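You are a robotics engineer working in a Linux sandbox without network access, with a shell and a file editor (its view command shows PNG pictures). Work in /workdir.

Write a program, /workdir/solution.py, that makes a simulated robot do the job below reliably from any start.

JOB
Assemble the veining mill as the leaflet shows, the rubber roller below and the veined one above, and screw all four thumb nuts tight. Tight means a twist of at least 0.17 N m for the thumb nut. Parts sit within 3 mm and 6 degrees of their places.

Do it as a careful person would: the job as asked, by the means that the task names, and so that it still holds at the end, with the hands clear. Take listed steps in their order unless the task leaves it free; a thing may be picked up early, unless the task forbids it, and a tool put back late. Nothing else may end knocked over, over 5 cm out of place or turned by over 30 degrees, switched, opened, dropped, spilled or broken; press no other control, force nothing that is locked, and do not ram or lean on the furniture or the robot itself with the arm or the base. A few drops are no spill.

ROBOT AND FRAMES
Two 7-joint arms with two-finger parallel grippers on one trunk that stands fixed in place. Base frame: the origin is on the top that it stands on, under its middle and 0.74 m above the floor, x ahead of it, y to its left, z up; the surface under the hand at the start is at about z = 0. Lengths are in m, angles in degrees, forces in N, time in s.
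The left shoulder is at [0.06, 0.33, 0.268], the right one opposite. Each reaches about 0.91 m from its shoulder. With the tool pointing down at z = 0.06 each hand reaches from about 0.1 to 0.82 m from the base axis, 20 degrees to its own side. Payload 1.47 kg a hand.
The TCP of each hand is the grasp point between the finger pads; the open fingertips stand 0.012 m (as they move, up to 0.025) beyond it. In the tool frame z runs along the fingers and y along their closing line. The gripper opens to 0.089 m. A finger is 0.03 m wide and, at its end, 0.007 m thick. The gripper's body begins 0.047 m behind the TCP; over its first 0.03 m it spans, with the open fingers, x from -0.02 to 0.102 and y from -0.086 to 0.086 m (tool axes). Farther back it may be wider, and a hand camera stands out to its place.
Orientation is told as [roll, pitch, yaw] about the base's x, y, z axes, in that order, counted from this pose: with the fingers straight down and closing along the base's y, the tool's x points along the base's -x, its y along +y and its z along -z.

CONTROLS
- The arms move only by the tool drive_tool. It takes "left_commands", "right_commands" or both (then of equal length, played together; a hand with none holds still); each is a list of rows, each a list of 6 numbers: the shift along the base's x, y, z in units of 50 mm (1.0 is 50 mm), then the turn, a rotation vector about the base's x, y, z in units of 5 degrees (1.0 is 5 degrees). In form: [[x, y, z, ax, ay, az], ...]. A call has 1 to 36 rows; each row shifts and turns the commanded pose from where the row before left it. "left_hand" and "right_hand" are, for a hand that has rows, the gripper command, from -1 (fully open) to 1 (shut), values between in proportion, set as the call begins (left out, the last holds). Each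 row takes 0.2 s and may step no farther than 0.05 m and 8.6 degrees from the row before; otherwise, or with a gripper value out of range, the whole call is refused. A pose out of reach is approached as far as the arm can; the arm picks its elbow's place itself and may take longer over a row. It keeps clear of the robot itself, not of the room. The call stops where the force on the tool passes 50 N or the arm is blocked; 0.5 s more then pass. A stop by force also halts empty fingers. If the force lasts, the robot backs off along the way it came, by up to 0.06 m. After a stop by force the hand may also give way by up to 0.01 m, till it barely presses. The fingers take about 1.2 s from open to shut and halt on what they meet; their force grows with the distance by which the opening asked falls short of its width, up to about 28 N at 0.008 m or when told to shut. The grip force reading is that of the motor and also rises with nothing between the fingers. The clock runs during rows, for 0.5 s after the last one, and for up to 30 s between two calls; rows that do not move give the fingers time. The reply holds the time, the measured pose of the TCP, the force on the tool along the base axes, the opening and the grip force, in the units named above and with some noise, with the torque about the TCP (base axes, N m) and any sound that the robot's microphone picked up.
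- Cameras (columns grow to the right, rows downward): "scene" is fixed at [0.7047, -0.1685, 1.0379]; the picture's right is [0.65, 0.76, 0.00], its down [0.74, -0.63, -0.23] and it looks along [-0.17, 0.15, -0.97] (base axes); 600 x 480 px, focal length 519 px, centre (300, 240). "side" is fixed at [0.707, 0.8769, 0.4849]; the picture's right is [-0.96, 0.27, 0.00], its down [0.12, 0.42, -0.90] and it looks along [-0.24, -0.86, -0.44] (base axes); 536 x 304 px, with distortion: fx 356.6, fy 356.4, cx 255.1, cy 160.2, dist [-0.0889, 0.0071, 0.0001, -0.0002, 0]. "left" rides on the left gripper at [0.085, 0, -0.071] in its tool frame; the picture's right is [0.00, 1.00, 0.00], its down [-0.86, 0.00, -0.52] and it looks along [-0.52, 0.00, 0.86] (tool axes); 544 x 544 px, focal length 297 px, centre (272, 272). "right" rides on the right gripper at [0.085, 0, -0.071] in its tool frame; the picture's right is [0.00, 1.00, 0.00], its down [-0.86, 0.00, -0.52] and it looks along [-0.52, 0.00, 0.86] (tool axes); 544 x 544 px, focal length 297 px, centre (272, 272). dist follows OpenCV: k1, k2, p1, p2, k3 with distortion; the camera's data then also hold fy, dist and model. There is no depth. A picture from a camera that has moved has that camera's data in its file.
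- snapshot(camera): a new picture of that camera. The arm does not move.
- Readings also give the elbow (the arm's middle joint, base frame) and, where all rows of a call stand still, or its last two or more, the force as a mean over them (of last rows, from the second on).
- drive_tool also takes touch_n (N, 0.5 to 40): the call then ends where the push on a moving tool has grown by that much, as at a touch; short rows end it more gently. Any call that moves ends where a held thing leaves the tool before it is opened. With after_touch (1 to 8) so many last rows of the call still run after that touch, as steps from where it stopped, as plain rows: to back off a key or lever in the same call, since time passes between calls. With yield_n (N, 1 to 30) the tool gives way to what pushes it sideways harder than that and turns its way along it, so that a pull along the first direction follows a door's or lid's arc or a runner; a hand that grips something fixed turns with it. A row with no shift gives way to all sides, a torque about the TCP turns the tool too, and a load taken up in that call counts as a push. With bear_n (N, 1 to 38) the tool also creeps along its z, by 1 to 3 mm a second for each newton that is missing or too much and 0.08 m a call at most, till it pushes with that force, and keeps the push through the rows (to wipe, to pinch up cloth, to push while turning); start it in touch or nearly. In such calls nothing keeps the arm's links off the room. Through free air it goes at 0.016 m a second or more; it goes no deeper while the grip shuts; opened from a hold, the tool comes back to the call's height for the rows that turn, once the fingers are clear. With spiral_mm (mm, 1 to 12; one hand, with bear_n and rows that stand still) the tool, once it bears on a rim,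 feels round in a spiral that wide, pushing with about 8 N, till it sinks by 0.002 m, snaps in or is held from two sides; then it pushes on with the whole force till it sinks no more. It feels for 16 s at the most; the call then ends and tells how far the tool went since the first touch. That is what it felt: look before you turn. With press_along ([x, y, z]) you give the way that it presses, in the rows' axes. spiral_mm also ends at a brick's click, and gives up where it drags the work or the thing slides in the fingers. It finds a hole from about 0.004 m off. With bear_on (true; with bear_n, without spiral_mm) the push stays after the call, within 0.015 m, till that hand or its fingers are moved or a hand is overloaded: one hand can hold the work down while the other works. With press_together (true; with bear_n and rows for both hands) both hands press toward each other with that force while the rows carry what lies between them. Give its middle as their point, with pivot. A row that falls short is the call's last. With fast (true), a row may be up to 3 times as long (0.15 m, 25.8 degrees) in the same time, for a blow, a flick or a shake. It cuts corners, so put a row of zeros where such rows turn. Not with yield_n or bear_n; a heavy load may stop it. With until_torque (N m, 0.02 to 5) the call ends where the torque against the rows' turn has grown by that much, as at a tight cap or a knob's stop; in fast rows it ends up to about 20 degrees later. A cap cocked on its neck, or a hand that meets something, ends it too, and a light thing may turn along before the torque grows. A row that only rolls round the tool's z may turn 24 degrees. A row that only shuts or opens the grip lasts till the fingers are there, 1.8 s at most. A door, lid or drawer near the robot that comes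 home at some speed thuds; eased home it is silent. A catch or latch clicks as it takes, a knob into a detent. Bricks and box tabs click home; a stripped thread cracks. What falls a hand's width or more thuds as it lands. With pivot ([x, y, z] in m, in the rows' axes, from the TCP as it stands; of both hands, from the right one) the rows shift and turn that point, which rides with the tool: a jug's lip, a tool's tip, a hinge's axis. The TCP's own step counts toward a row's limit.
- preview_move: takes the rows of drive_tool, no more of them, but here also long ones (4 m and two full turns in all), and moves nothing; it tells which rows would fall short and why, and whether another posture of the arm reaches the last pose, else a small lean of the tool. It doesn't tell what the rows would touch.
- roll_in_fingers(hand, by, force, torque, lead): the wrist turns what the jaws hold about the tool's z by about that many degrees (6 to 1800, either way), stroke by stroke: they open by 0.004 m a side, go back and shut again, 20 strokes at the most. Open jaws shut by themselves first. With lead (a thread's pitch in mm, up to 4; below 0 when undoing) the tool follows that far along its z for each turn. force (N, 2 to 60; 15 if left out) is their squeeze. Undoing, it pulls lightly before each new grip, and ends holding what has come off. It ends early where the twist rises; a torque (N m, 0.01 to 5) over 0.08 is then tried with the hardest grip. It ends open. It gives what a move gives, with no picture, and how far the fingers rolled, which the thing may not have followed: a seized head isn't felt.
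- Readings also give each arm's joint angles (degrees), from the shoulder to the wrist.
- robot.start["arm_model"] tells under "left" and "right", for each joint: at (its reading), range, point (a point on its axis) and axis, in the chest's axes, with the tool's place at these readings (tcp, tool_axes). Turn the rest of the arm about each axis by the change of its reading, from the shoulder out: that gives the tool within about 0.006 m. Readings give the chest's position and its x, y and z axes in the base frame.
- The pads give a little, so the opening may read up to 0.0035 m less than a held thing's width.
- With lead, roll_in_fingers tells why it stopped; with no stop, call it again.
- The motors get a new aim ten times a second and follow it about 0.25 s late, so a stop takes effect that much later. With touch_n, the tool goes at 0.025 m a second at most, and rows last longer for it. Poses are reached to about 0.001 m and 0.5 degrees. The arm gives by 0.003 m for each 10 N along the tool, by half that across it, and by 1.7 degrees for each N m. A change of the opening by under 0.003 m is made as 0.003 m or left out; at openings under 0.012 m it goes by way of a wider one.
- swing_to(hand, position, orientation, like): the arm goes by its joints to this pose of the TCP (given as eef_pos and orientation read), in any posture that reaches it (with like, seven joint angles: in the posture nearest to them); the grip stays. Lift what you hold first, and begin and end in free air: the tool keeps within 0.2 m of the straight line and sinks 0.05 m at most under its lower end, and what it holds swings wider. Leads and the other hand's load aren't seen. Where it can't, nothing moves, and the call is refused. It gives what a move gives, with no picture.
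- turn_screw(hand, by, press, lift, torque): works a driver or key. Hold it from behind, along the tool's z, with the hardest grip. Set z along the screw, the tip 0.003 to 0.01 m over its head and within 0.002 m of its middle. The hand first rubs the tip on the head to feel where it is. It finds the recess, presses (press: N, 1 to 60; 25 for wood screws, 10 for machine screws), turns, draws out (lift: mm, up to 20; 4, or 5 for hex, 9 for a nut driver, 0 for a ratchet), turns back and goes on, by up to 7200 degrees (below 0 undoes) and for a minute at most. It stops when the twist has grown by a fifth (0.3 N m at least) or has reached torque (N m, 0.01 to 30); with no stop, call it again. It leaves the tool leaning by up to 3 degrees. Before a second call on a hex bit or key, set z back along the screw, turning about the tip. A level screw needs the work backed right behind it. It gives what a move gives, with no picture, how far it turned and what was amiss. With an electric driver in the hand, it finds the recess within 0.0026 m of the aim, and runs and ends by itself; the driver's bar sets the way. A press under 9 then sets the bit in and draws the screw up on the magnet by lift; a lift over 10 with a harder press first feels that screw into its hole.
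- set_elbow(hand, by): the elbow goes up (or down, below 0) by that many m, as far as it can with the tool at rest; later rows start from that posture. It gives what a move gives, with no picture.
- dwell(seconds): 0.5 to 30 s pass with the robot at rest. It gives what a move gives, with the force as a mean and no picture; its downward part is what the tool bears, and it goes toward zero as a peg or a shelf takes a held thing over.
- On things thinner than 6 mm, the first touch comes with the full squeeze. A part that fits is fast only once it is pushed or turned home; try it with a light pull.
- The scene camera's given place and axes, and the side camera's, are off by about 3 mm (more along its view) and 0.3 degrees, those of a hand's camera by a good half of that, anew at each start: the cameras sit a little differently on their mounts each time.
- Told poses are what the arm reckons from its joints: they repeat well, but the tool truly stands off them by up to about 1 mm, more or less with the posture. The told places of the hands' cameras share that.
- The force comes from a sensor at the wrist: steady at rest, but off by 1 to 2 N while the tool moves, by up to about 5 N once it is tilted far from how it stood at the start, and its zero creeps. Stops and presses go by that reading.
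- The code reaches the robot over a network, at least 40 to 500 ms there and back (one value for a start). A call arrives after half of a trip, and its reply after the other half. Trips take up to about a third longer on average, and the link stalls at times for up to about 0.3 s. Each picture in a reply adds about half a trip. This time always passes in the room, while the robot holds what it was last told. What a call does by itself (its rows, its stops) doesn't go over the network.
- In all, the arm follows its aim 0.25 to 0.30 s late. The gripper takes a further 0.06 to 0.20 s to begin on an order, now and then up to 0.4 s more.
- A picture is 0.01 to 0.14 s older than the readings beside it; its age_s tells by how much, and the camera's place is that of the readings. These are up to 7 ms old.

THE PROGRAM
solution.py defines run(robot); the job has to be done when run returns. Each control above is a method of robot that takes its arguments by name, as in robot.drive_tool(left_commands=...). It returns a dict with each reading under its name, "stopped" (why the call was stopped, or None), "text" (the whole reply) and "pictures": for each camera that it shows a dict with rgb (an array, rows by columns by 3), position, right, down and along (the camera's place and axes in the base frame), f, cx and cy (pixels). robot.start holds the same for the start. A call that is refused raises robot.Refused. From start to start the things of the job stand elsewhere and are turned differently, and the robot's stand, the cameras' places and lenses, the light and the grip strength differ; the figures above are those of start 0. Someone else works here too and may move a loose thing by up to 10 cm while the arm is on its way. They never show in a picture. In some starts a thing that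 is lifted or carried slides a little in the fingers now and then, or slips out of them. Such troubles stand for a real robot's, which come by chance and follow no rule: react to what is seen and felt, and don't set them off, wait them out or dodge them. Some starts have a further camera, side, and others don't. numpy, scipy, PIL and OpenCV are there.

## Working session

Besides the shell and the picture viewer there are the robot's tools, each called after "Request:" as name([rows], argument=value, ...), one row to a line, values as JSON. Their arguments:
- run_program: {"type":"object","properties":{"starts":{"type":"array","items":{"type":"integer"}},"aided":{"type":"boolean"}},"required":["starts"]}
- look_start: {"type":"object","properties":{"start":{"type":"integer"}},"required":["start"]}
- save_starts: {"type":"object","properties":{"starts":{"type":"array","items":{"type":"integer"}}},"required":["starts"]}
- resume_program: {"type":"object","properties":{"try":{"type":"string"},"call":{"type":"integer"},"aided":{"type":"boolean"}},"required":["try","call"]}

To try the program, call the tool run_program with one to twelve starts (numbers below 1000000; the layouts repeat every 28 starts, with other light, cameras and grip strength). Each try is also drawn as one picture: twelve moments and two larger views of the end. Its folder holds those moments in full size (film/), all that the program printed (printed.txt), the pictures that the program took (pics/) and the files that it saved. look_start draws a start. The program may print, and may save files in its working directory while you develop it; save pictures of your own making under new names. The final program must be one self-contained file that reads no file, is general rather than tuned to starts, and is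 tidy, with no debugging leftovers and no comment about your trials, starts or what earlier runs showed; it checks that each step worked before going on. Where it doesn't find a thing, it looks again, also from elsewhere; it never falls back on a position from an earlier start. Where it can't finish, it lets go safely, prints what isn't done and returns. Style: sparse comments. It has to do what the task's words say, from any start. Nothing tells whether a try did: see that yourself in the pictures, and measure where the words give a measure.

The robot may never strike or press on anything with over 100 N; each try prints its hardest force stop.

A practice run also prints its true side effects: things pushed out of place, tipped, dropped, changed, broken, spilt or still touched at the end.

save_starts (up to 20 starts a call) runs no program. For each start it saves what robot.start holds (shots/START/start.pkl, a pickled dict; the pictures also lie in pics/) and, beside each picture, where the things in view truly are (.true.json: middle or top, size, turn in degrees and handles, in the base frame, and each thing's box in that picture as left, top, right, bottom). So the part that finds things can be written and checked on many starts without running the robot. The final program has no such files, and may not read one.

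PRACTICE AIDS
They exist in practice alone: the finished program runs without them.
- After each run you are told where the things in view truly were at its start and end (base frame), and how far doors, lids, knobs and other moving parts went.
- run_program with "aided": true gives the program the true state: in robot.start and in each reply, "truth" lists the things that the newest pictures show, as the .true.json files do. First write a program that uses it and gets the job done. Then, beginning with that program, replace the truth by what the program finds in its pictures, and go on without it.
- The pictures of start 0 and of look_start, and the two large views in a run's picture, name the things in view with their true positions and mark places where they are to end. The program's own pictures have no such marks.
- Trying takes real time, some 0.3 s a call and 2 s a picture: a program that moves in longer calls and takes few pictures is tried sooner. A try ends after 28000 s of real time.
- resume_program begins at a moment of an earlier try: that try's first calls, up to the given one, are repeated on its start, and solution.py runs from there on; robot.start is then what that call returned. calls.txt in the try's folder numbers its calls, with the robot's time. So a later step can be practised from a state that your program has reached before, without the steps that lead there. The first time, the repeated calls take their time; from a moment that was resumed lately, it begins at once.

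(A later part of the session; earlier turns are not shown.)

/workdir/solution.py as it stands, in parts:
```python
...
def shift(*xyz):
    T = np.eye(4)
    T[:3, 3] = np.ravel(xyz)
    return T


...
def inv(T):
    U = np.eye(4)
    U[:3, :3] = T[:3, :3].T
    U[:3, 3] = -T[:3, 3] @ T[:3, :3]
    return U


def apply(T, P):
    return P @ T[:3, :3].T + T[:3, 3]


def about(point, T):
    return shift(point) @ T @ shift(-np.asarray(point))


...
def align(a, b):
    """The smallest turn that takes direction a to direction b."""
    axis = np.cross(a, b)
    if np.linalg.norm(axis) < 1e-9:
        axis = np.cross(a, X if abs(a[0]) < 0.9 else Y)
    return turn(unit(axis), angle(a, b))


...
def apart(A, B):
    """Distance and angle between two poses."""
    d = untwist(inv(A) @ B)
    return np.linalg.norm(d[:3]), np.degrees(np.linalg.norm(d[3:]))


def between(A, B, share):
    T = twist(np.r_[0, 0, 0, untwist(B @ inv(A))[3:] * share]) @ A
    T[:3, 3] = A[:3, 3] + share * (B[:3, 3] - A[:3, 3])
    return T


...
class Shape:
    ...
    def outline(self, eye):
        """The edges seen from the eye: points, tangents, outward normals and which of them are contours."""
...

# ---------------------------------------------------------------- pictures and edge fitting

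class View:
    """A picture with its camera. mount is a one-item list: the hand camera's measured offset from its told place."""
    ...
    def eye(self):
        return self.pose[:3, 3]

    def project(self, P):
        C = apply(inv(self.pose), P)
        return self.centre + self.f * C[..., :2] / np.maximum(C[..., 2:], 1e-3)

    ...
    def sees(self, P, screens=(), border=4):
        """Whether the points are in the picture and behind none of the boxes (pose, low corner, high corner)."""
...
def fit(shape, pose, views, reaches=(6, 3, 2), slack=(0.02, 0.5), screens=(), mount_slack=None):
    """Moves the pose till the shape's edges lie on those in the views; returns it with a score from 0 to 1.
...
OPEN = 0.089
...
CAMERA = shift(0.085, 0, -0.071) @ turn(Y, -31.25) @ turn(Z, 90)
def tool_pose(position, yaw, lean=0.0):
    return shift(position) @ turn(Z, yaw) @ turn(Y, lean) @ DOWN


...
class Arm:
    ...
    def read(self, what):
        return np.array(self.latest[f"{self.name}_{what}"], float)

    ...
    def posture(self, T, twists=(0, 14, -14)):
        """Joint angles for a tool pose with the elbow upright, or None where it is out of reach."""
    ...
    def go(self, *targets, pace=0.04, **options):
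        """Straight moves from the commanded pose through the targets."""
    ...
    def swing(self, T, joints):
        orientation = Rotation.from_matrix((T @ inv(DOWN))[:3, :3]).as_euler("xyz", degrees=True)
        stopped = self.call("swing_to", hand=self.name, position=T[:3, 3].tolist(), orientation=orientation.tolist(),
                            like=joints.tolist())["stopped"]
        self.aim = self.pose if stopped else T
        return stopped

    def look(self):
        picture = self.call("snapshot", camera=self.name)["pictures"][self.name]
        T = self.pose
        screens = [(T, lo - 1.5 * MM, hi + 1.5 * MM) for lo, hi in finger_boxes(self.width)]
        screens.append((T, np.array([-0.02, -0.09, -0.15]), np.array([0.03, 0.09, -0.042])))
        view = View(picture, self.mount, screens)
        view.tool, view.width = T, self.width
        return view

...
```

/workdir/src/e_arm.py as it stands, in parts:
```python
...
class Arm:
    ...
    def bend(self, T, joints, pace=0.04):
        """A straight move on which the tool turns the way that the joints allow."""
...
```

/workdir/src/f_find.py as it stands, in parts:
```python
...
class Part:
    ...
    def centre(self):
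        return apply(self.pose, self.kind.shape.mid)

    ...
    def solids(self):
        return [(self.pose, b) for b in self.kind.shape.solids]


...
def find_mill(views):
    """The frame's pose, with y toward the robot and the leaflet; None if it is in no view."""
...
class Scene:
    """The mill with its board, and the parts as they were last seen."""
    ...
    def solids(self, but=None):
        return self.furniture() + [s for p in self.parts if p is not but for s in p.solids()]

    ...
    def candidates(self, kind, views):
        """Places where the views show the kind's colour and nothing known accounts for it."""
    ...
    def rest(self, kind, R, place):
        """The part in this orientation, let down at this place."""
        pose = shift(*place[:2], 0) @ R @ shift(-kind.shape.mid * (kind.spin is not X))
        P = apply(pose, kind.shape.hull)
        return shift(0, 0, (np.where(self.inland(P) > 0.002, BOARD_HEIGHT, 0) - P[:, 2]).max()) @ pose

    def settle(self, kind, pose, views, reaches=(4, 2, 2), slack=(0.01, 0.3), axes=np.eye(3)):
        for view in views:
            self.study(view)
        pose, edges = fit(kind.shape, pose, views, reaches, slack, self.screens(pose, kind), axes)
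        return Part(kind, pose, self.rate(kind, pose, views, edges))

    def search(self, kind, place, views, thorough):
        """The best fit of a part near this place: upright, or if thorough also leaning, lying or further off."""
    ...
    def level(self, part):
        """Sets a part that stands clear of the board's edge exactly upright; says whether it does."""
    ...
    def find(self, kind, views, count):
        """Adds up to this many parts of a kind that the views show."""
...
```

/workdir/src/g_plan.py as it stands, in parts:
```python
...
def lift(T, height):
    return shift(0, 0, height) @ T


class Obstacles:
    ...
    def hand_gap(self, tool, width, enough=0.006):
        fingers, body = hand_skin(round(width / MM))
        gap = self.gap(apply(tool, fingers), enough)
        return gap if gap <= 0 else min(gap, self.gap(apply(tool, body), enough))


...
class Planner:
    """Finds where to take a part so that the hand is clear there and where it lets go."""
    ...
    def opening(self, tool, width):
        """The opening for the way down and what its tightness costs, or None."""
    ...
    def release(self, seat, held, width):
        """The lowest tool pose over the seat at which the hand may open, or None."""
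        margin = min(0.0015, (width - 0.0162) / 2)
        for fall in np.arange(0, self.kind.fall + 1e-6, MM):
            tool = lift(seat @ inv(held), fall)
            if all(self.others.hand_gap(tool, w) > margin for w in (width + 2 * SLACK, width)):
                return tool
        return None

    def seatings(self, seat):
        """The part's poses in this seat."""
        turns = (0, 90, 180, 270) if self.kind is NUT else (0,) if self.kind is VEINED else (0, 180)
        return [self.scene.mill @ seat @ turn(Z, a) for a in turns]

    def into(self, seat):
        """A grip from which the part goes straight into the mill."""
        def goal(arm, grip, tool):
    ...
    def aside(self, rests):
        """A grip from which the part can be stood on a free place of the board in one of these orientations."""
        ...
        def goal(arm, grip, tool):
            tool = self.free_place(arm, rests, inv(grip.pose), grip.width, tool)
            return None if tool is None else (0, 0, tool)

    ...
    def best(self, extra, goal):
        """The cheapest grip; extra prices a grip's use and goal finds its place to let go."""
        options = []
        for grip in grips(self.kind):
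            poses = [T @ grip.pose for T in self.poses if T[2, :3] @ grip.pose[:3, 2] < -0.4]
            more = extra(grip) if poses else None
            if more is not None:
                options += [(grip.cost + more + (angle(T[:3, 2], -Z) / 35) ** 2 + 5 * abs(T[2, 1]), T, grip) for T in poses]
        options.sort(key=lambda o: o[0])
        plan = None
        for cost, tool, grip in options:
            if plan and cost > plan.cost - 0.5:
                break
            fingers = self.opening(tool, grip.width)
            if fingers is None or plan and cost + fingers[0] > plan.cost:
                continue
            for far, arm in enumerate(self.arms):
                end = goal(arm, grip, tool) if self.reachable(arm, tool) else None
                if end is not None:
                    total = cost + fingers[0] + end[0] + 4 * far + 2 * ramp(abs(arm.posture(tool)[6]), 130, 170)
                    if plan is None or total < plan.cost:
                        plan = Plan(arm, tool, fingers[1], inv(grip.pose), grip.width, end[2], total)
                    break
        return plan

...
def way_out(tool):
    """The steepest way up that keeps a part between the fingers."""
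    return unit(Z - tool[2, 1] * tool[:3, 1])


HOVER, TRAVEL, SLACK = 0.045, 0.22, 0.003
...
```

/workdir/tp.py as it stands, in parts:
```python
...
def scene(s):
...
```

```bash
cd /workdir && python - <<'E'
s=open('src/g_plan.py').read()
a=s.index("        for fall in np.arange(0, self.kind.fall"); b=s.index("    def seatings")
s=s[:a]+'''
        def clear(fall):
            return all(self.others.hand_gap(lift(tool, fall), w, 0.002) > margin for w in (width + 2 * SLACK, width))

        tool, low, high = seat @ inv(held), 0, self.kind.fall
        if clear(low):
            return tool
        if not clear(high):
            return None
        while high - low > 0.0008:
            low, high = (low, (low + high) / 2) if clear((low + high) / 2) else ((low + high) / 2, high)
        return lift(tool, high)

'''+s[b:]
s=s.replace('''        plan = None
        for cost, tool, grip in options:
            if plan and cost > plan.cost - 0.5:
                break
            fingers = self.opening(tool, grip.width)
            if fingers is None or plan and cost + fingers[0] > plan.cost:
                continue
''','''        plan, patience = None, 30
        for cost, tool, grip in options:
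            if plan and (cost > plan.cost - 0.5 or patience < 0):
                break
            fingers = self.opening(tool, grip.width)
            if fingers is None or plan and cost + fingers[0] > plan.cost:
                continue
            patience -= plan is not None
''')
open('src/g_plan.py','w').write(s)
E
cat > src/h_job.py <<'E'


# ---------------------------------------------------------------- the job

class Trouble(Exception):
    """A step did not work out; the part is looked for again and the step repeated."""


def camera_over(place, yaw=180, lean=8):
    T = tool_pose(np.zeros(3), yaw, lean)
    return shift(place - (T @ CAMERA)[:3, 3]) @ T


class Job:
    def __init__(self, robot):
        self.robot, self.latest = robot, dict(robot.start)
        self.left, self.right = self.arms = [Arm(robot, name, self.latest) for name in ("left", "right")]
        self.scene, self.parked = None, set()

    # ------------------------------------------------ getting about

    def nearer(self, place):
        return self.arms if place[1] > -0.04 else self.arms[::-1]

    def rise(self, arm):
        if arm.aim[2, 3] < TRAVEL - 0.005:
            arm.go(lift(arm.aim, TRAVEL - arm.aim[2, 3]))

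    def park(self, arm):
        if arm not in self.parked:
            self.rise(arm)
            pose = tool_pose([0.36, 1.25 * arm.shoulder[1] if arm is self.left else arm.shoulder[1], 0.32], 180)
            arm.swing(pose, arm.posture(pose))
            self.parked.add(arm)

    def reach(self, arm, pose, width=None):
        """Takes the empty hand to a pose by way of free air."""
        self.park(self.arms[arm is self.left])
        self.parked.discard(arm)
        high = lift(pose, max(0, TRAVEL - pose[2, 3]))
        joints = arm.posture(high)
        if joints is None:
            raise Trouble("a pose is out of reach")
        self.rise(arm)
        try:
            stopped = arm.swing(high, joints)
        except self.robot.Refused:
            stopped = arm.bend(high, joints)
        if pose[2, 3] < TRAVEL or width is not None:
            stopped = stopped or arm.go(pose, width=width)
        if stopped or apart(arm.pose, pose)[0] > 0.01:
            raise Trouble(f"the arm did not get there ({stopped})")

    def carry(self, arm, pose, below):
        """Takes a held part, which reaches so far below the TCP, over everything to a pose."""
        top = self.scene.mill[2, 3] + 0.145 + max(below, 0.03)
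        high = lift(pose, max(0, top - pose[2, 3]))
        stopped = arm.go(lift(arm.aim, max(0, top - arm.aim[2, 3]))) or arm.bend(high, arm.posture(high))
        if stopped or pose[2, 3] < top and arm.go(pose):
            raise Trouble("the arm was stopped on its way")

    def view_from(self, arm, pose):
        self.reach(arm, pose)
        return arm.look()

    # ------------------------------------------------ looking

    def locate_mill(self):
        for arm in self.arms[::-1]:
            try:
                self.park(arm)
            except self.robot.Refused:
                pass
        mill = find_mill([View(self.left.call("snapshot", camera="scene")["pictures"]["scene"], [np.eye(4)])])
        for y in (0.0, 0.2, -0.2):
            if mill is None:
                mill = find_mill([self.view_from(self.nearer([0, y])[0], camera_over(np.array([0.55, y, 0.4])))])
        if mill is None:
            raise Trouble("the mill's frame is not to be seen")
        self.scene = Scene(mill)

    def survey(self, calibrate=False):
        """Pictures of the whole board from both hands."""
        views, mill = [], self.scene.mill
        for arm, xs in ((self.right, (-0.35, -0.22, -0.08)), (self.left, (0.38, 0.22, 0.06))):
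            places = [(x, y, 0.29) for k, x in enumerate(xs) for y in (0, -0.18)[::(-1) ** k]]
            own = [self.view_from(arm, camera_over(apply(mill, np.array(place)))) for place in places]
            if calibrate:
                own += [self.view_from(arm, tool_pose(apply(mill, 0.19 * Z), yaw)) for yaw in (90, 180, 270)]
                arm.mill, score = fit(FRAME, mill, own, (14, 10, 6, 4, 2, 2), LEVEL, mount_slack=(0.003, 0.005))
                log("calib", arm.name, pp(arm.mill), pp(arm.mount[0]), score)
                if score < FAIR:
                    raise Trouble("the frame does not look as the leaflet shows it")
                self.scene.mill = arm.mill
            views += own
        return views

    def take_stock(self, views):
        self.scene.parts = [p for p in self.scene.parts if p.seated]
        for kind in SEARCH_ORDER:
            for part in self.scene.find(kind, views, self.missing(kind)):
                part.inspected = part.score > SURE and (self.scene.level(part) or kind.spin is X)
                log("found", kind.name, part.centre.round(4), round(part.tilt), round(part.score, 2), part.inspected)
        self.views = views

    def missing(self, kind):
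        return len(kind.seats) - sum(p.kind is kind for p in self.scene.parts)

    def circle(self, place):
        """Pictures of a place from three sides."""
        views, obstacles = [], Obstacles(self.scene.solids())
        arm = self.nearer(place)[0]
        for yaw in (90, 180, 270):
            poses = [tool_pose([*place[:2], z], yaw) for z in np.arange(0.11, 0.24, 0.02)]
            pose = next((T for T in poses if obstacles.hand_gap(T, OPEN, 0.03) > 0.025 and arm.posture(T) is not None), None)
            if pose is None:
                continue
            if views and all(obstacles.hand_gap(between(arm.aim, pose, k / 6), OPEN, 0.03) > 0.02 for k in range(6)):
                arm.bend(pose, arm.posture(pose))
            else:
                self.reach(arm, pose, OPEN)
            views.append(arm.look())
        return views

    def inspect(self, kind, place):
        """Looks closely for a part at or near a place; returns it, or None."""
        views = self.circle(place)
        part = self.scene.search(kind, place, views, True)
        if part.score < SURE:
            part = next(iter(self.scene.find(kind, views, 1)), None)
            if part is None:
                return None
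            self.scene.parts.remove(part)
            if np.linalg.norm(part.centre - place) > 0.03:
                part = self.scene.search(kind, part.centre, self.circle(part.centre), True)
        log("inspect", kind.name, part.centre.round(4), round(part.tilt), round(part.score, 2))
        if part.score < FAIR or any(np.linalg.norm(p.centre - part.centre) < 0.012 for p in self.scene.parts):
            return None
        self.scene.level(part)
        part.inspected = True
        self.scene.parts.append(part)
        return part

    def next_part(self, kind):
        """A loose part of this kind whose pose is known well."""
        for again in (False, True):
            if again:
                self.take_stock(self.survey())
            for part in sorted((p for p in self.scene.parts if p.kind is kind and not p.seated), key=lambda p: not p.inspected):
                if not part.inspected:
                    self.scene.parts.remove(part)
                    part = self.inspect(kind, part.centre)
                if part:
                    return part
        for place in self.scene.candidates(kind, self.views)[:5]:
            part = self.inspect(kind, place)
            if part:
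                return part
        raise Trouble(f"no {kind.name} is to be seen")

    # ------------------------------------------------ handling

    def pick(self, part, plan):
        """Takes the part up; returns its pose in the tool's axes."""
        arm, up = plan.arm, way_out(plan.tool)
        self.reach(arm, shift(up * HOVER) @ plan.tool, plan.opening)
        view = arm.look()
        seen = self.scene.settle(part.kind, part.pose, [view], (8, 5, 3, 2), LEVEL)
        change = about(part.centre, np.eye(4)) @ seen.pose @ inv(part.pose)
        if part.kind.spin is Z:
            change = shift(seen.centre - part.centre)
        log("hover", (seen.centre - part.centre).round(4), round(apart(change, np.eye(4))[1], 1), round(seen.score, 2), view=view, items=[seen])
        if seen.score < FAIR:
            raise Trouble("the part is not where it was")
        part.pose, tool = change @ part.pose, change @ plan.tool
        if Planner(self.scene, self.arms, part).others.hand_gap(tool, plan.opening) < 0.0004:
            return None
        if arm.go(shift(up * (HOVER - 0.012)) @ tool, tool, pace=0.005, touch_n=8) and apart(arm.pose, tool)[0] > 0.002:
            log("touch", pp(inv(tool) @ arm.pose), arm.read("ft_force"))
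            arm.go(shift(up * HOVER) @ tool)
            raise Trouble("the fingers met something")
        arm.grip(0)
        log("gripped", arm.width, pp(inv(tool) @ arm.pose), arm.read("ft_force"))
        if not self.holds(arm, plan):
            arm.grip(plan.opening)
            arm.go(shift(up * HOVER) @ tool)
            raise Trouble("the fingers missed the part")
        held = plan.held @ inv(tool) @ tool
        held = shift((inv(arm.pose) @ tool)[:3, 3] * (1, 0, 1)) @ plan.held
        return held

    def holds(self, arm, plan):
        return -0.004 < arm.width - plan.width < 0.0025

    def check_hold(self, part, plan, held):
        """Looks at the part in the hand; returns its pose in the tool's axes, and the view."""
        arm = plan.arm
        if not self.holds(arm, plan):
            part.pose = self.scene.rest(part.kind, np.eye(4), arm.pose[:3, 3])
            raise Trouble("the part slipped out")
        view = arm.look()
        part.pose = view.tool @ held
        seen = self.scene.settle(part.kind, part.pose, [view], (8, 5, 3, 2), ((0.003, 0.001, 0.001), (0.01, 0.05, 0.01)), view.tool[:3, :3])
        log("in hand", pp(inv(view.tool) @ about(seen.centre, np.eye(4)) @ seen.pose @ inv(part.pose) @ view.tool)[3:], ((seen.centre - part.centre) @ view.tool[:3, :3] * 1e3).round(2), round(seen.score, 2), view=view, items=[seen])
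        if part.kind.spin is not None:
            axis = part.kind.spin
            R = align(part.pose[:3, :3] @ axis, seen.pose[:3, :3] @ axis)
            seen.pose = shift(seen.centre) @ R @ shift(-part.centre) @ part.pose
        part.pose = seen.pose
        return inv(view.tool) @ seen.pose, view

    def frame_in(self, arm, view):
        """The frame's pose as this view shows it."""
        screens = [s for p in self.scene.parts for s in p.solids()]
        mill, score = fit(FRAME, arm.mill, [view], (5, 3, 2), ((0.002, 0.002, 0.0003), (0.0005, 0.0005, 0.005)), screens)
        log("frame", pp(inv(arm.mill) @ mill), round(score, 2))
        return mill if score > FAIR else arm.mill

    def let_go(self, arm, plan, height=0.05):
        arm.grip(arm.width + 2 * SLACK + 0.001)
        arm.go(lift(arm.aim, height))

    def stand(self, part, plan, held):
        """Stands the held part on the board."""
        arm = plan.arm
        self.carry(arm, lift(plan.goal, 0.03), 0.04)
        held, _ = self.check_hold(part, plan, held)
        tool = plan.goal @ plan.held @ inv(held)
        if apart(tool, plan.goal)[1] > 10:
            tool = plan.goal
        stopped = arm.go(lift(tool, 0.008), lift(tool, -0.003), pace=0.003, touch_n=4)
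        log("stand", stopped, pp(inv(tool) @ arm.pose), arm.read("ft_force"))
        part.pose = arm.pose @ held
        self.let_go(arm, plan)
        part.inspected = self.scene.level(part)

    def insert(self, part, plan, held, seat):
        arm, kind = plan.arm, part.kind
        target = plan.goal @ plan.held
        fall = target[2, 3] - (self.scene.mill @ seat)[2, 3]
        place = inv(self.scene.mill) @ lift(target, -fall)
        below = (target[2, 3] + kind.shape.lo[2] - plan.goal[2, 3]) * -1
        self.carry(arm, lift(plan.goal, kind.entry + 0.008 - fall), below)
        held, view = self.check_hold(part, plan, held)
        mill = self.frame_in(arm, view)
        tool = mill @ place @ inv(held)
        arm.go(lift(tool, kind.entry + 0.003), pace=0.005)
        log("over", pp(inv(lift(tool, kind.entry + 0.003)) @ arm.pose), arm.read("ft_force"))
        if kind is NUT:
            return self.screw(part, plan, tool, held)
        stopped = arm.go(lift(tool, fall or -0.003), pace=0.004, touch_n=7)
        log("down", stopped, "height", round((arm.pose[2, 3] - tool[2, 3]) * 1e3, 1), "fall", round(fall * 1e3, 1), pp(inv(tool) @ arm.pose), arm.read("ft_force"))
        self.let_go(arm, plan)
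        part.pose, part.seated = self.scene.mill @ place, True
        view = arm.look()
        mill = self.frame_in(arm, view)
        seen = self.scene.settle(kind, mill @ place, [view], (8, 5, 3, 2), ((0.0003, 0.0003, 0.01), 0.01))
        log("seated", pp(inv(mill @ place) @ seen.pose), round(seen.score, 2), view=view, items=[seen])

    def screw(self, part, plan, tool, held):
        arm = plan.arm
        stopped = arm.go(lift(tool, 0.005), pace=0.002, touch_n=4)
        log("on stud", stopped, round((arm.pose[2, 3] - tool[2, 3]) * 1e3, 1), pp(inv(tool) @ arm.pose), arm.read("ft_force"))
        raise SystemExit

    def install(self, kind, seat):
        for _ in range(8):
            part = self.next_part(kind)
            planner = Planner(self.scene, self.nearer(part.centre), part)
            direct = planner.into(seat)
            plan = direct or planner.aside([np.eye(4)])
            log("plan", kind.name, bool(direct), plan and (plan.arm.name, round(plan.cost, 1), plan.opening, pp(plan.tool), pp(inv(plan.held))))
            try:
                held = self.pick(part, plan)
                if held is None:
                    continue
                if direct:
                    return self.insert(part, plan, held, seat)
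                self.stand(part, plan, held)
            except Trouble as trouble:
                log("trouble", trouble)
                part.inspected = False

    def run(self):
        self.locate_mill()
        self.take_stock(self.survey(calibrate=True))
        for kind in LEAFLET_ORDER:
            for seat in kind.seats:
                self.install(kind, seat)


SEARCH_ORDER = [VEINED, RUBBER, FEED, MIDDLE, PAD, TOP, NUT, BOTTOM, BAR]
SURE = 0.38
E
cat > devtail.py <<'E'


import pickle, traceback
np.set_printoptions(precision=4,suppress=True,linewidth=200)
def pp(T): return np.r_[T[:3,3]*1e3,Rotation.from_matrix(T[:3,:3]).as_euler('xyz',degrees=True)].round(1).tolist()
LOG=dict(n=0,calls=0,job=None,f=None,pics=[])
def log(*a,view=None,items=()):
    if LOG['f'] is None: LOG['f']=open('log.txt','w')
    tag=''
    if view is not None:
        LOG['n']+=1; tag=f"<o{LOG['n']:03d}>"; im=cv2.resize(view.rgb[:,:,::-1].copy(),None,fx=2,fy=2,interpolation=cv2.INTER_CUBIC)
        for p in items:
            P=apply(p.pose,p.kind.shape.outline(apply(inv(p.pose),view.eye))[0]); P=P[view.sees(P,LOG['job'].scene.screens(p.pose,p.kind))] if len(P) else P
            for q in view.project(P)*2+0.5: cv2.circle(im,(int(q[0]*8),int(q[1]*8)),6,(255,0,255),-1,cv2.LINE_AA,3)
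        c=np.clip(view.project(items[0].centre)*2,220,868).astype(int)
        cv2.imwrite(f"o{LOG['n']:03d}.jpg",im[c[1]-220:c[1]+220,c[0]-220:c[0]+220])
    print(f"{LOG['calls']:4d} {LOG['job'].latest.get('clock',0):6.1f}",*a,tag,file=LOG['f'],flush=True)
_call,_look=Arm.call,Arm.look
def call(self,control,**k):
    LOG['calls']+=1; r=_call(self,control,**k)
    if control in('roll_in_fingers',): log('TEXT',r['text'][:200])
    return r
def look(self):
    v=_look(self); p=dict(self.latest['pictures'][self.name]); p['rgb']=cv2.imencode('.png',p['rgb'])[1]
    with open('views.pkl','ab') as f: pickle.dump(dict(call=LOG['calls'],hand=self.name,pic=p,tool=v.tool,width=self.width,mount=self.mount[0],truth=self.latest.get('truth')),f)
    return v
Arm.call,Arm.look=call,look
def state(job):
    return dict(mill=job.scene.mill,wood=job.scene.wood,parts=[(p.kind.name,p.pose,p.score,p.seated,p.inspected) for p in job.scene.parts],arms={a.name:(a.mount[0],a.mill,a.in_hand,a.aim,a in job.parked) for a in job.arms},calls=LOG['calls'])
_install=Job.install
def install(self,kind,seat):
    with open('states.pkl','ab') as f: pickle.dump(state(self),f)
    log('=====',kind.name,(seat[:3,3]*1e3).round()); return _install(self,kind,seat)
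Job.install=install
def run(robot):
    job=LOG['job']=Job(robot)
    try: job.run()
    except SystemExit: pass
    except Exception: log(traceback.format_exc()); print(traceback.format_exc()[-600:])
E
cat > build.sh <<'E'
cd /workdir; cat src/*.py devtail.py > solution.py; python -c "exec(open('solution.py').read())"
E
sh build.sh
```

```text
(no output)
```

Request:
run_program(starts=[9])

```text
start 9: the program ran to its end; ended at 594 s after 305 calls; force stops 0; side effects: mill nut3 is still touched; picture: runs/013_start9/film.png
truly, at the start (base frame, m): feed plate middle [0.603, 0.037, 0.036], turned -101.0 degrees; bottom bearing middle [0.439, 0.237, 0.022], turned -143.0 degrees; middle bearing middle [0.396, 0.427, 0.03], turned 36.0 degrees; top bearing middle [0.532, 0.017, 0.02], turned -172.0 degrees; spring pad middle [0.322, 0.067, 0.015], turned -110.0 degrees; yoke bar middle [0.352, 0.323, 0.014], turned -136.0 degrees; feed plate middle [0.596, -0.162, 0.036], turned -14.0 degrees; bottom bearing middle [0.527, -0.054, 0.022], turned -174.0 degrees; middle bearing middle [0.448, 0.376, 0.03], turned 9.0 degrees; top bearing middle [0.451, 0.322, 0.02], turned -141.0 degrees; spring pad middle [0.537, 0.171, 0.015], turned -63.0 degrees; yoke bar middle [0.598, 0.178, 0.014], turned 157.0 degrees; rubber roller middle [0.566, -0.322, 0.029], turned -129.0 degrees; veined roller middle [0.415, -0.234, 0.043], turned 90.0 degrees; thumb nut middle [0.597, 0.313, 0.017], turned -152.0 degrees; thumb nut middle [0.297, 0.383, 0.017], turned -170.0 degrees
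truly, at the end (base frame, m): feed plate middle [0.381, 0.02, 0.05], turned -90.0 degrees; bottom bearing middle [0.425, 0.078, 0.036], turned -90.0 degrees; middle bearing middle [0.425, 0.078, 0.07], turned -90.0 degrees; top bearing middle [0.425, -0.038, 0.102], turned -90.0 degrees; spring pad middle [0.425, 0.078, 0.112], turned -56.0 degrees; yoke bar middle [0.426, 0.079, 0.124], turned -90.0 degrees; feed plate middle [0.469, 0.02, 0.05], turned -90.0 degrees; bottom bearing middle [0.425, -0.038, 0.036], turned -90.0 degrees; middle bearing middle [0.425, -0.038, 0.07], turned -90.0 degrees; top bearing middle [0.425, 0.078, 0.102], turned -90.0 degrees; spring pad middle [0.425, -0.037, 0.112], turned -22.0 degrees; yoke bar middle [0.426, -0.037, 0.124], turned 90.0 degrees; rubber roller middle [0.425, 0.021, 0.049], turned -90.0 degrees; veined roller middle [0.426, 0.033, 0.091], turned 90.0 degrees; thumb nut middle [0.597, 0.313, 0.017], turned -152.0 degrees; thumb nut middle [0.297, 0.383, 0.017], turned -170.0 degrees
```

```bash
cd /workdir; cat runs/013_start9/log.txt | cut -c1-220 | head -150; ls runs/013_start9
```

```text
  32   58.9 calib right [425.5, 20.8, 9.0, -0.0, 0.0, 90.1] [-1.3, -1.4, 2.5, -0.0, 0.1, -0.1] 0.5789023397558853 
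  63  104.5 calib left [425.4, 20.2, 9.0, -0.0, -0.0, 90.1] [-0.1, -1.0, 2.2, -0.1, -0.0, 0.2] 0.5011221086975604 
  63  104.5 found veined roller [ 0.4154 -0.2332  0.0426] 0 0.55 True 
  63  104.5 found rubber roller [ 0.567  -0.3213  0.0294] 0 0.51 True 
  63  104.5 found feed plate [ 0.5968 -0.1618  0.0355] 0 0.53 True 
  63  104.5 found feed plate [0.6027 0.0376 0.0355] 0 0.48 True 
  63  104.5 found middle bearing [0.4481 0.3765 0.03  ] 0 0.54 True 
  63  104.5 found middle bearing [0.396  0.4274 0.03  ] 0 0.5 True 
  63  104.5 found spring pad [0.5374 0.1715 0.0145] 0 0.73 True 
  63  104.5 found spring pad [0.3223 0.0674 0.0145] 0 0.73 True 
  63  104.5 found top bearing [0.5325 0.0175 0.02  ] 0 0.55 True 
  63  104.5 found top bearing [0.4512 0.3225 0.02  ] 0 0.5 True 
  63  104.5 found thumb nut [0.6182 0.4045 0.0165] 0 0.68 True 
  63  104.5 found thumb nut [0.4954 0.2192 0.0165] 0 0.64 True 
  63  104.5 found thumb nut [0.2976 0.3831 0.0165] 0 0.64 True 
  63  104.5 found thumb nut [0.5975 0.3134 0.0165] 0 0.63 True 
  63  104.5 found bottom bearing [ 0.5275 -0.0533  0.022 ] 0 0.64 True 
  63  104.5 found bottom bearing [0.4394 0.2373 0.022 ] 0 0.5 True 
  63  104.5 found yoke bar [0.5986 0.1783 0.0135] 0 0.48 True 
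  63  104.5 found yoke bar [0.3516 0.3237 0.0135] 0 0.48 True 
  63  104.5 ===== feed plate [  0. -44.  13.] 
  63  104.5 plan feed plate True ('right', np.float64(1.1), np.float64(0.07400000000000001), [598.0, -156.9, 68.8, -180.0, 5.0, 76.3], [0.0, 5.0, 59.8, 180.0, 5.0, 90.0]) 
  68  143.3 hover [-0.0002  0.0013 -0.    ] 0.4 0.48 <o001>
  70  150.2 gripped 0.0581 [0.3, -0.3, -0.3, 0.1, -0.1, -0.2] [ 0.1 -0.2  0.1] 
  74  157.1 in hand [-0.0, 1.0, 0.0] [-1.61  0.34  1.34] 0.47 <o002>
  74  157.1 frame [-0.1, 0.8, -0.2, 0.0, 0.0, 0.0] 0.53 
  75  159.0 over [0.5, -0.5, -1.0, -0.0, -0.1, -0.1] [ 0.4 -0.8 -1.1] 
  76  161.5 down stopped in row 6 (right hand): the force on the tool changed by as much as was asked; the commanded pose now lies on the row's line, as far along as the tool got height 0.3 fall 0.0 [-0.6, -0.1, -0.3, -0
  79  164.6 frame [0.1, 0.6, -0.2, 0.0, 0.0, 0.0] 0.56 
  79  164.6 seated [-0.1, 0.3, -0.2, 0.4, -0.1, 0.1] 0.69 <o003>
  79  164.6 ===== feed plate [ 0. 44. 13.] 
  79  164.6 plan feed plate True ('left', np.float64(1.0), np.float64(0.07400000000000001), [597.7, 38.5, 68.8, 180.0, -5.0, -10.2], [0.0, 5.0, 59.8, -180.0, -5.0, -90.0]) 
  84  173.9 hover [ 0.0006 -0.0003  0.    ] 0.2 0.4 <o004>
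  86  180.0 gripped 0.0581 [0.2, -0.0, -0.5, 0.1, 0.0, 0.1] [ 0.1 -0.1  0.7] 
  90  185.8 in hand [-0.0, 1.9, 0.3] [0.33 0.79 1.02] 0.34 <o005>
  90  185.8 frame [-0.1, 0.0, -0.2, -0.0, -0.0, 0.0] 0.45 
  91  187.8 over [0.3, -0.2, 0.5, 0.0, 0.0, -0.1] [-0.4 -0.3 -0.2] 
  92  190.1 down stopped in row 6 (left hand): the force on the tool changed by as much as was asked; the commanded pose now lies on the row's line, as far along as the tool got height 0.2 fall 0.0 [0.5, 0.3, -0.2, 0.0, 
  95  193.1 frame [-0.1, -0.1, 0.1, -0.0, -0.0, 0.0] 0.46 
  95  193.1 seated [0.1, 0.1, 1.1, -0.8, 0.3, -0.1] 0.42 <o006>
  95  193.1 ===== bottom bearing [-58.   0.  13.] 
  95  193.1 plan bottom bearing True ('right', np.float64(9.0), np.float64(0.04), [527.5, -53.3, 50.0, -180.0, -0.0, -84.2], [0.0, 0.0, 41.0, 180.0, 0.0, 90.0]) 
 100  205.8 hover [ 0.0004  0.0001 -0.    ] 0.3 0.71 <o007>
 102  211.3 gripped 0.024 [-0.1, -0.6, -0.5, -0.0, 0.0, 0.0] [0.1 0.2 0.1] 
 106  217.8 in hand [-0.0, 0.1, 0.0] [-1.15  0.24 -0.04] 0.64 <o008>
 106  217.8 frame [0.0, 0.3, -0.2, 0.0, 0.0, -0.1] 0.5 
 107  219.8 over [0.4, -0.3, 0.1, 0.1, 0.0, -0.1] [-0.1  0.1 -0.6] 
 108  221.5 down stopped in row 4 (right hand): the force on the tool changed by as much as was asked; the commanded pose now lies on the row's line, as far along as the tool got height 94.8 fall 35.2 [-0.8, -0.6, -94.8,
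 111  224.4 frame [0.1, 0.2, -0.2, 0.0, 0.0, -0.1] 0.53 
 111  224.4 seated [0.1, 0.0, 0.3, 0.0, 0.0, -0.2] 0.33 <o009>
 111  224.4 ===== bottom bearing [58.  0. 13.] 
 111  224.4 plan bottom bearing True ('left', np.float64(9.0), np.float64(0.04), [439.4, 237.3, 50.0, 180.0, -0.0, -53.3], [-0.0, -0.0, 41.0, -180.0, 0.0, -90.0]) 
 116  233.8 hover [-0.     -0.0004 -0.    ] 0.3 0.63 <o010>
 118  239.2 gripped 0.024 [-0.0, 0.1, -0.2, -0.0, -0.1, -0.1] [-0.4 -0.1  0.4] 
 122  244.9 in hand [0.0, 0.3, -0.2] [-0.25  0.95  0.14] 0.58 <o011>
 122  244.9 frame [-0.2, -0.0, -0.3, 0.0, -0.0, 0.1] 0.48 
 123  246.8 over [-0.1, -0.7, 0.1, 0.0, 0.2, 0.2] [-0.3  0.2 -0.4] 
 124  251.2 down None height 36.0 fall 35.2 [-0.5, 0.5, -36.0, -0.2, 0.3, 0.1] [ 0.1 -3.1  0.7] 
 127  254.6 frame [0.0, -0.1, -0.3, -0.0, -0.0, 0.1] 0.44 
 127  254.6 seated [-0.1, -0.1, 2.3, -0.0, 0.1, -0.2] 0.32 <o012>
 127  254.6 ===== rubber roller [ 0.  0. 39.] 
 127  254.6 plan rubber roller True ('right', np.float64(19.4), np.float64(0.056), [555.6, -344.0, 48.7, -164.9, -4.9, 50.3], [-24.8, 0.0, 20.0, 180.0, -5.0, -0.0]) 
 132  266.1 hover [-0.      0.0003  0.    ] 2.7 0.09 <o013>
 132  266.1 trouble the part is not where it was 
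 140  283.0 inspect rubber roller [ 0.5743 -0.3269  0.0289] 0 0.56 
 140  283.0 plan rubber roller True ('right', np.float64(12.0), np.float64(0.046), [578.4, -330.1, 48.3, -165.0, -0.0, 51.5], [0.0, -0.0, 20.1, 180.0, 0.0, -0.0]) 
 144  296.4 hover [-0.0001  0.     -0.    ] 0.1 0.54 <o014>
 146  302.4 gripped 0.0396 [-0.1, -0.8, 0.0, -0.1, 0.1, -0.1] [-0.5  0.  -0.1] 
 150  308.7 in hand [0.0, -0.1, 0.0] [-1.66  0.26  0.14] 0.6 <o015>
 150  308.7 frame [0.1, 0.0, 0.1, -0.0, -0.0, 0.1] 0.46 
 151  310.8 over [0.6, -0.5, 1.1, 0.1, -0.1, 0.1] [ 0.1  0.3 -2. ] 
 152  314.6 down None height 27.3 fall 27.9 [0.3, -1.0, -27.3, 0.1, -0.1, 0.1] [ 0.2  0.  -2.5] 
 155  317.4 frame [0.0, 0.0, -0.1, -0.0, -0.0, -0.0] 0.47 
 155  317.4 seated [0.3, 0.3, 0.3, -0.0, 0.2, -0.0] 0.59 <o016>
 155  317.4 ===== middle bearing [-58.   0.  39.] 
 155  317.4 plan middle bearing True ('left', np.float64(0.1), np.float64(0.04), [448.1, 376.5, 63.0, 180.0, 0.0, 98.9], [-0.0, -0.0, 54.0, -180.0, 0.0, -90.0]) 
 160  328.4 hover [ 0.0004 -0.0002 -0.    ] 0.2 0.62 <o017>
 162  333.9 gripped 0.024 [0.2, -0.1, -0.4, 0.2, -0.1, -0.1] [-0.3 -0.3  0.5] 
 166  340.9 in hand [0.1, 0.7, 0.1] [-0.9   0.76  0.91] 0.59 <o018>
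 166  340.9 frame [-0.1, 0.4, -0.1, 0.0, 0.0, -0.1] 0.49 
 167  342.8 over [0.5, 0.4, -0.9, 0.1, 0.3, -0.3] [-0.3 -0.2  0.2] 
 168  348.1 down stopped in row 20 (left hand): the force on the tool changed by as much as was asked; the commanded pose now lies on the row's line, as far along as the tool got height 0.3 fall 0.0 [-0.5, 0.5, -0.3, 0.2
 171  351.1 frame [0.0, 0.3, -0.3, 0.0, -0.0, -0.2] 0.43 
 171  351.1 seated [0.2, -0.1, 0.3, 0.0, 0.1, 0.2] 0.44 <o019>
 171  351.1 ===== middle bearing [58.  0. 39.] 
 171  351.1 plan middle bearing True ('left', np.float64(0.2), np.float64(0.04), [396.0, 427.4, 63.0, 180.0, 0.0, 125.5], [-0.0, -0.0, 54.0, -180.0, 0.0, -90.0]) 
 175  357.6 hover [ 0.0002  0.0003 -0.    ] 0.2 0.56 <o020>
 177  363.0 gripped 0.024 [0.1, -0.3, -0.6, -0.0, 0.0, 0.1] [-0.2  0.   0.3] 
 181  370.5 in hand [0.1, 0.4, -0.2] [-1.01  0.86  0.78] 0.55 <o021>
 181  370.5 frame [0.0, 0.1, -0.2, 0.0, -0.0, 0.1] 0.46 
 182  372.5 over [-0.1, 0.6, -1.3, 0.1, 0.0, -0.3] [-0.6 -0.4  0.1] 
 183  377.3 down None height 0.6 fall 0.0 [-0.5, 1.1, -0.6, 0.2, 0.0, -0.3] [-1.   0.   2.3] 
 186  380.7 frame [0.1, 0.1, -0.3, 0.0, -0.0, 0.2] 0.46 
 186  380.7 seated [0.1, -0.1, 0.5, 0.1, -0.2, -0.3] 0.38 <o022>
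 186  380.7 ===== veined roller [ 0.  0. 81.] 
 186  380.7 plan veined roller True ('right', np.float64(0.1), np.float64(0.056), [415.4, -244.6, 58.8, 180.0, 0.3, 90.0], [0.0, -0.0, 16.1, 180.0, 0.0, -0.0]) 
 191  391.1 hover [ 0.0004  0.     -0.    ] 0.0 0.51 <o023>
 193  397.2 gripped 0.0401 [-0.1, -0.4, -0.7, 0.1, 0.2, 0.1] [-0.5  0.4  0.8] 
 197  403.0 in hand [0.0, -0.2, -0.3] [-1.23  0.2  -0.41] 0.59 <o024>
 197  403.0 frame [0.1, -0.0, 0.0, -0.0, 0.0, -0.0] 0.4 
 198  405.4 over [-0.2, 0.3, -0.1, 0.0, -0.0, 0.0] [-0.1  0.1 -4.1] 
 199  409.1 down stopped in row 11 (right hand): the force on the tool changed by as much as was asked; the commanded pose now lies on the row's line, as far along as the tool got height 0.8 fall 0.0 [-0.3, 0.2, -0.8, 0.
 202  412.0 frame [0.1, -0.1, 0.1, -0.0, 0.0, -0.0] 0.49 
 202  412.0 seated [0.6, -0.5, 0.2, 0.0, 0.0, -0.1] 0.59 <o025>
 202  412.0 ===== top bearing [-58.   0.  81.] 
 202  412.0 plan top bearing True ('left', np.float64(12.3), np.float64(0.04), [535.5, -3.5, 40.3, -180.0, 20.0, -81.6], [0.0, 21.2, 31.3, 180.0, 20.0, 90.0]) 
 207  422.9 hover [-0.0001 -0.0004 -0.    ] 0.1 0.5 <o026>
 209  428.4 gripped 0.024 [-0.1, -0.5, -1.0, -0.1, -0.0, -0.1] [0.  0.  0.9] 
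 213  435.1 in hand [-0.0, 1.0, -0.2] [-1.1   0.74  0.9 ] 0.6 <o027>
 213  435.1 frame [0.2, 0.1, -0.1, 0.0, 0.0, -0.1] 0.4 
 214  437.3 over [0.2, -0.0, -1.1, 0.1, -0.1, -0.1] [-0.5  0.1  0.6] 
 215  439.5 down None height 11.9 fall 11.0 [-5.1, 0.8, -10.8, 0.1, -0.3, -0.1] [-3.4 -0.6  1.9] 
 218  442.8 frame [0.1, -0.1, -0.1, 0.0, -0.0, -0.1] 0.42 
 218  442.8 seated [0.0, -0.1, -0.9, -0.0, 0.0, 0.2] 0.43 <o028>
 218  442.8 ===== top bearing [58.  0. 81.] 
 218  442.8 plan top bearing True ('left', np.float64(5.5), np.float64(0.04), [451.2, 322.5, 42.0, -180.0, -0.0, -51.2], [-0.0, -0.0, 33.0, -180.0, 0.0, -90.0]) 
 222  450.5 hover [ 0.     -0.0001 -0.    ] 0.0 0.54 <o029>
 224  456.1 gripped 0.024 [0.5, -0.6, -0.9, -0.0, -0.1, 0.0] [-0.5 -0.2  0.3] 
 228  461.8 in hand [0.0, 1.6, 0.1] [-0.69  0.81  0.57] 0.45 <o030>
 228  461.8 frame [0.0, 0.2, -0.3, 0.0, -0.0, 0.2] 0.45 
 229  463.9 over [0.4, 0.4, -0.1, 0.2, -0.1, -0.2] [ 0.  -0.4  0.3] 
 230  465.4 down None height 21.9 fall 21.3 [-0.7, 0.7, -21.9, 0.2, -0.1, -0.1] [-0.7  0.   0.1] 
 233  468.4 frame [0.1, 0.1, -0.3, 0.0, -0.0, 0.2] 0.46 
 233  468.4 seated [0.1, -0.1, -0.1, -0.1, -0.1, 0.1] 0.47 <o031>
 233  468.4 ===== spring pad [-58.   0.  97.] 
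 233  468.4 plan spring pad True ('left', np.float64(0.3), np.float64(0.033), [537.4, 171.5, 38.0, 180.0, -0.0, -42.5], [-0.0, -0.0, 29.0, -180.0, 0.0, -90.0]) 
 237  475.0 hover [ 0.0001 -0.0004 -0.    ] 0.0 0.72 <o032>
 239  480.5 gripped 0.018 [-0.1, -0.3, -1.1, 0.2, -0.1, -0.1] [-0.1 -0.1  0.7] 
 243  486.8 in hand [0.0, -2.0, 0.0] [ 0.34  0.67 -0.56] 0.66 <o033>
 243  486.8 frame [0.0, 0.4, -0.3, 0.0, -0.0, -0.1] 0.45 
 244  489.0 over [-0.5, -0.3, 0.5, 0.1, -0.2, 0.0] [ 0.2 -0.3  0.3] 
 245  490.7 down None height 1.6 fall 0.5 [0.1, 0.3, -1.6, 0.0, -0.1, 0.0] [ 0.6 -0.4  3.1] 
 248  493.4 frame [0.2, 0.1, 0.0, 0.0, -0.0, -0.1] 0.47 
 248  493.4 seated [-0.0, -0.1, 1.8, 0.1, 0.0, 0.0] 0.36 <o034>
 248  493.4 ===== spring pad [58.  0. 97.] 
 248  493.4 plan spring pad True ('left', np.float64(0.5), np.float64(0.033), [322.3, 67.4, 38.0, -180.0, -0.0, -53.8], [0.0, 0.0, 29.0, 180.0, 0.0, 90.0]) 
 252  499.9 hover [ 0.     -0.0002  0.    ] 0.0 0.72 <o035>
 254  505.4 gripped 0.0175 [-0.0, -0.2, 0.7, 0.1, 0.1, -0.2] [ 0.1 -0.2  0.6] 
 258  511.1 in hand [0.0, -1.4, -0.0] [0.21 0.74 0.04] 0.64 <o036>
 258  511.1 frame [-0.1, 0.1, -0.3, 0.0, -0.0, 0.1] 0.48 
 259  513.3 over [0.3, 0.0, 0.6, 0.0, 0.0, 0.3] [-0.2  0.   0.2] 
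 260  514.9 down None height 1.3 fall 1.5 [-0.1, 0.3, -1.3, 0.0, 0.1, 0.2] [ 0.1 -1.2  0.9] 
 263  517.7 frame [0.2, -0.2, -0.1, 0.0, -0.0, 0.1] 0.46 
 263  517.7 seated [0.2, 0.1, 1.6, -0.1, -0.0, 0.0] 0.34 <o037>
 263  517.7 ===== yoke bar [-58.   0. 109.] 
 263  517.7 plan yoke bar True ('left', np.float64(0.1), np.float64(0.034), [598.6, 178.3, 36.5, -180.0, -0.0, 67.5], [-0.0, -0.0, 27.5, -180.0, 0.0, -90.0]) 
 267  524.8 hover [ 0.0002  0.0001 -0.    ] 0.0 0.64 <o038>
 269  531.3 gripped 0.018 [-0.1, 0.6, 0.2, -0.2, -0.0, -0.1] [-0.3 -0.5  0.5] 
 273  537.2 in hand [-0.0, 0.1, -0.1] [-0.69  0.69  0.25] 0.48 <o039>
 273  537.2 frame [0.3, 0.0, 0.1, 0.0, -0.0, -0.1] 0.46 
calls.txt
film
film.png
log.txt
o001.jpg
o002.jpg
o003.jpg
o004.jpg
o005.jpg
o006.jpg
o007.jpg
o008.jpg
o009.jpg
o010.jpg
o011.jpg
o012.jpg
o013.jpg
o014.jpg
o015.jpg
o016.jpg
o017.jpg
o018.jpg
o019.jpg
o020.jpg
o021.jpg
o022.jpg
o023.jpg
o024.jpg
o025.jpg
o026.jpg
o027.jpg
o028.jpg
o029.jpg
o030.jpg
o031.jpg
o032.jpg
o033.jpg
o034.jpg
o035.jpg
o036.jpg
o037.jpg
o038.jpg
o039.jpg
o040.jpg
o041.jpg
o042.jpg
o043.jpg
o044.jpg
o045.jpg
pics
printed.txt
solution.py
states.pkl
views.pkl
```

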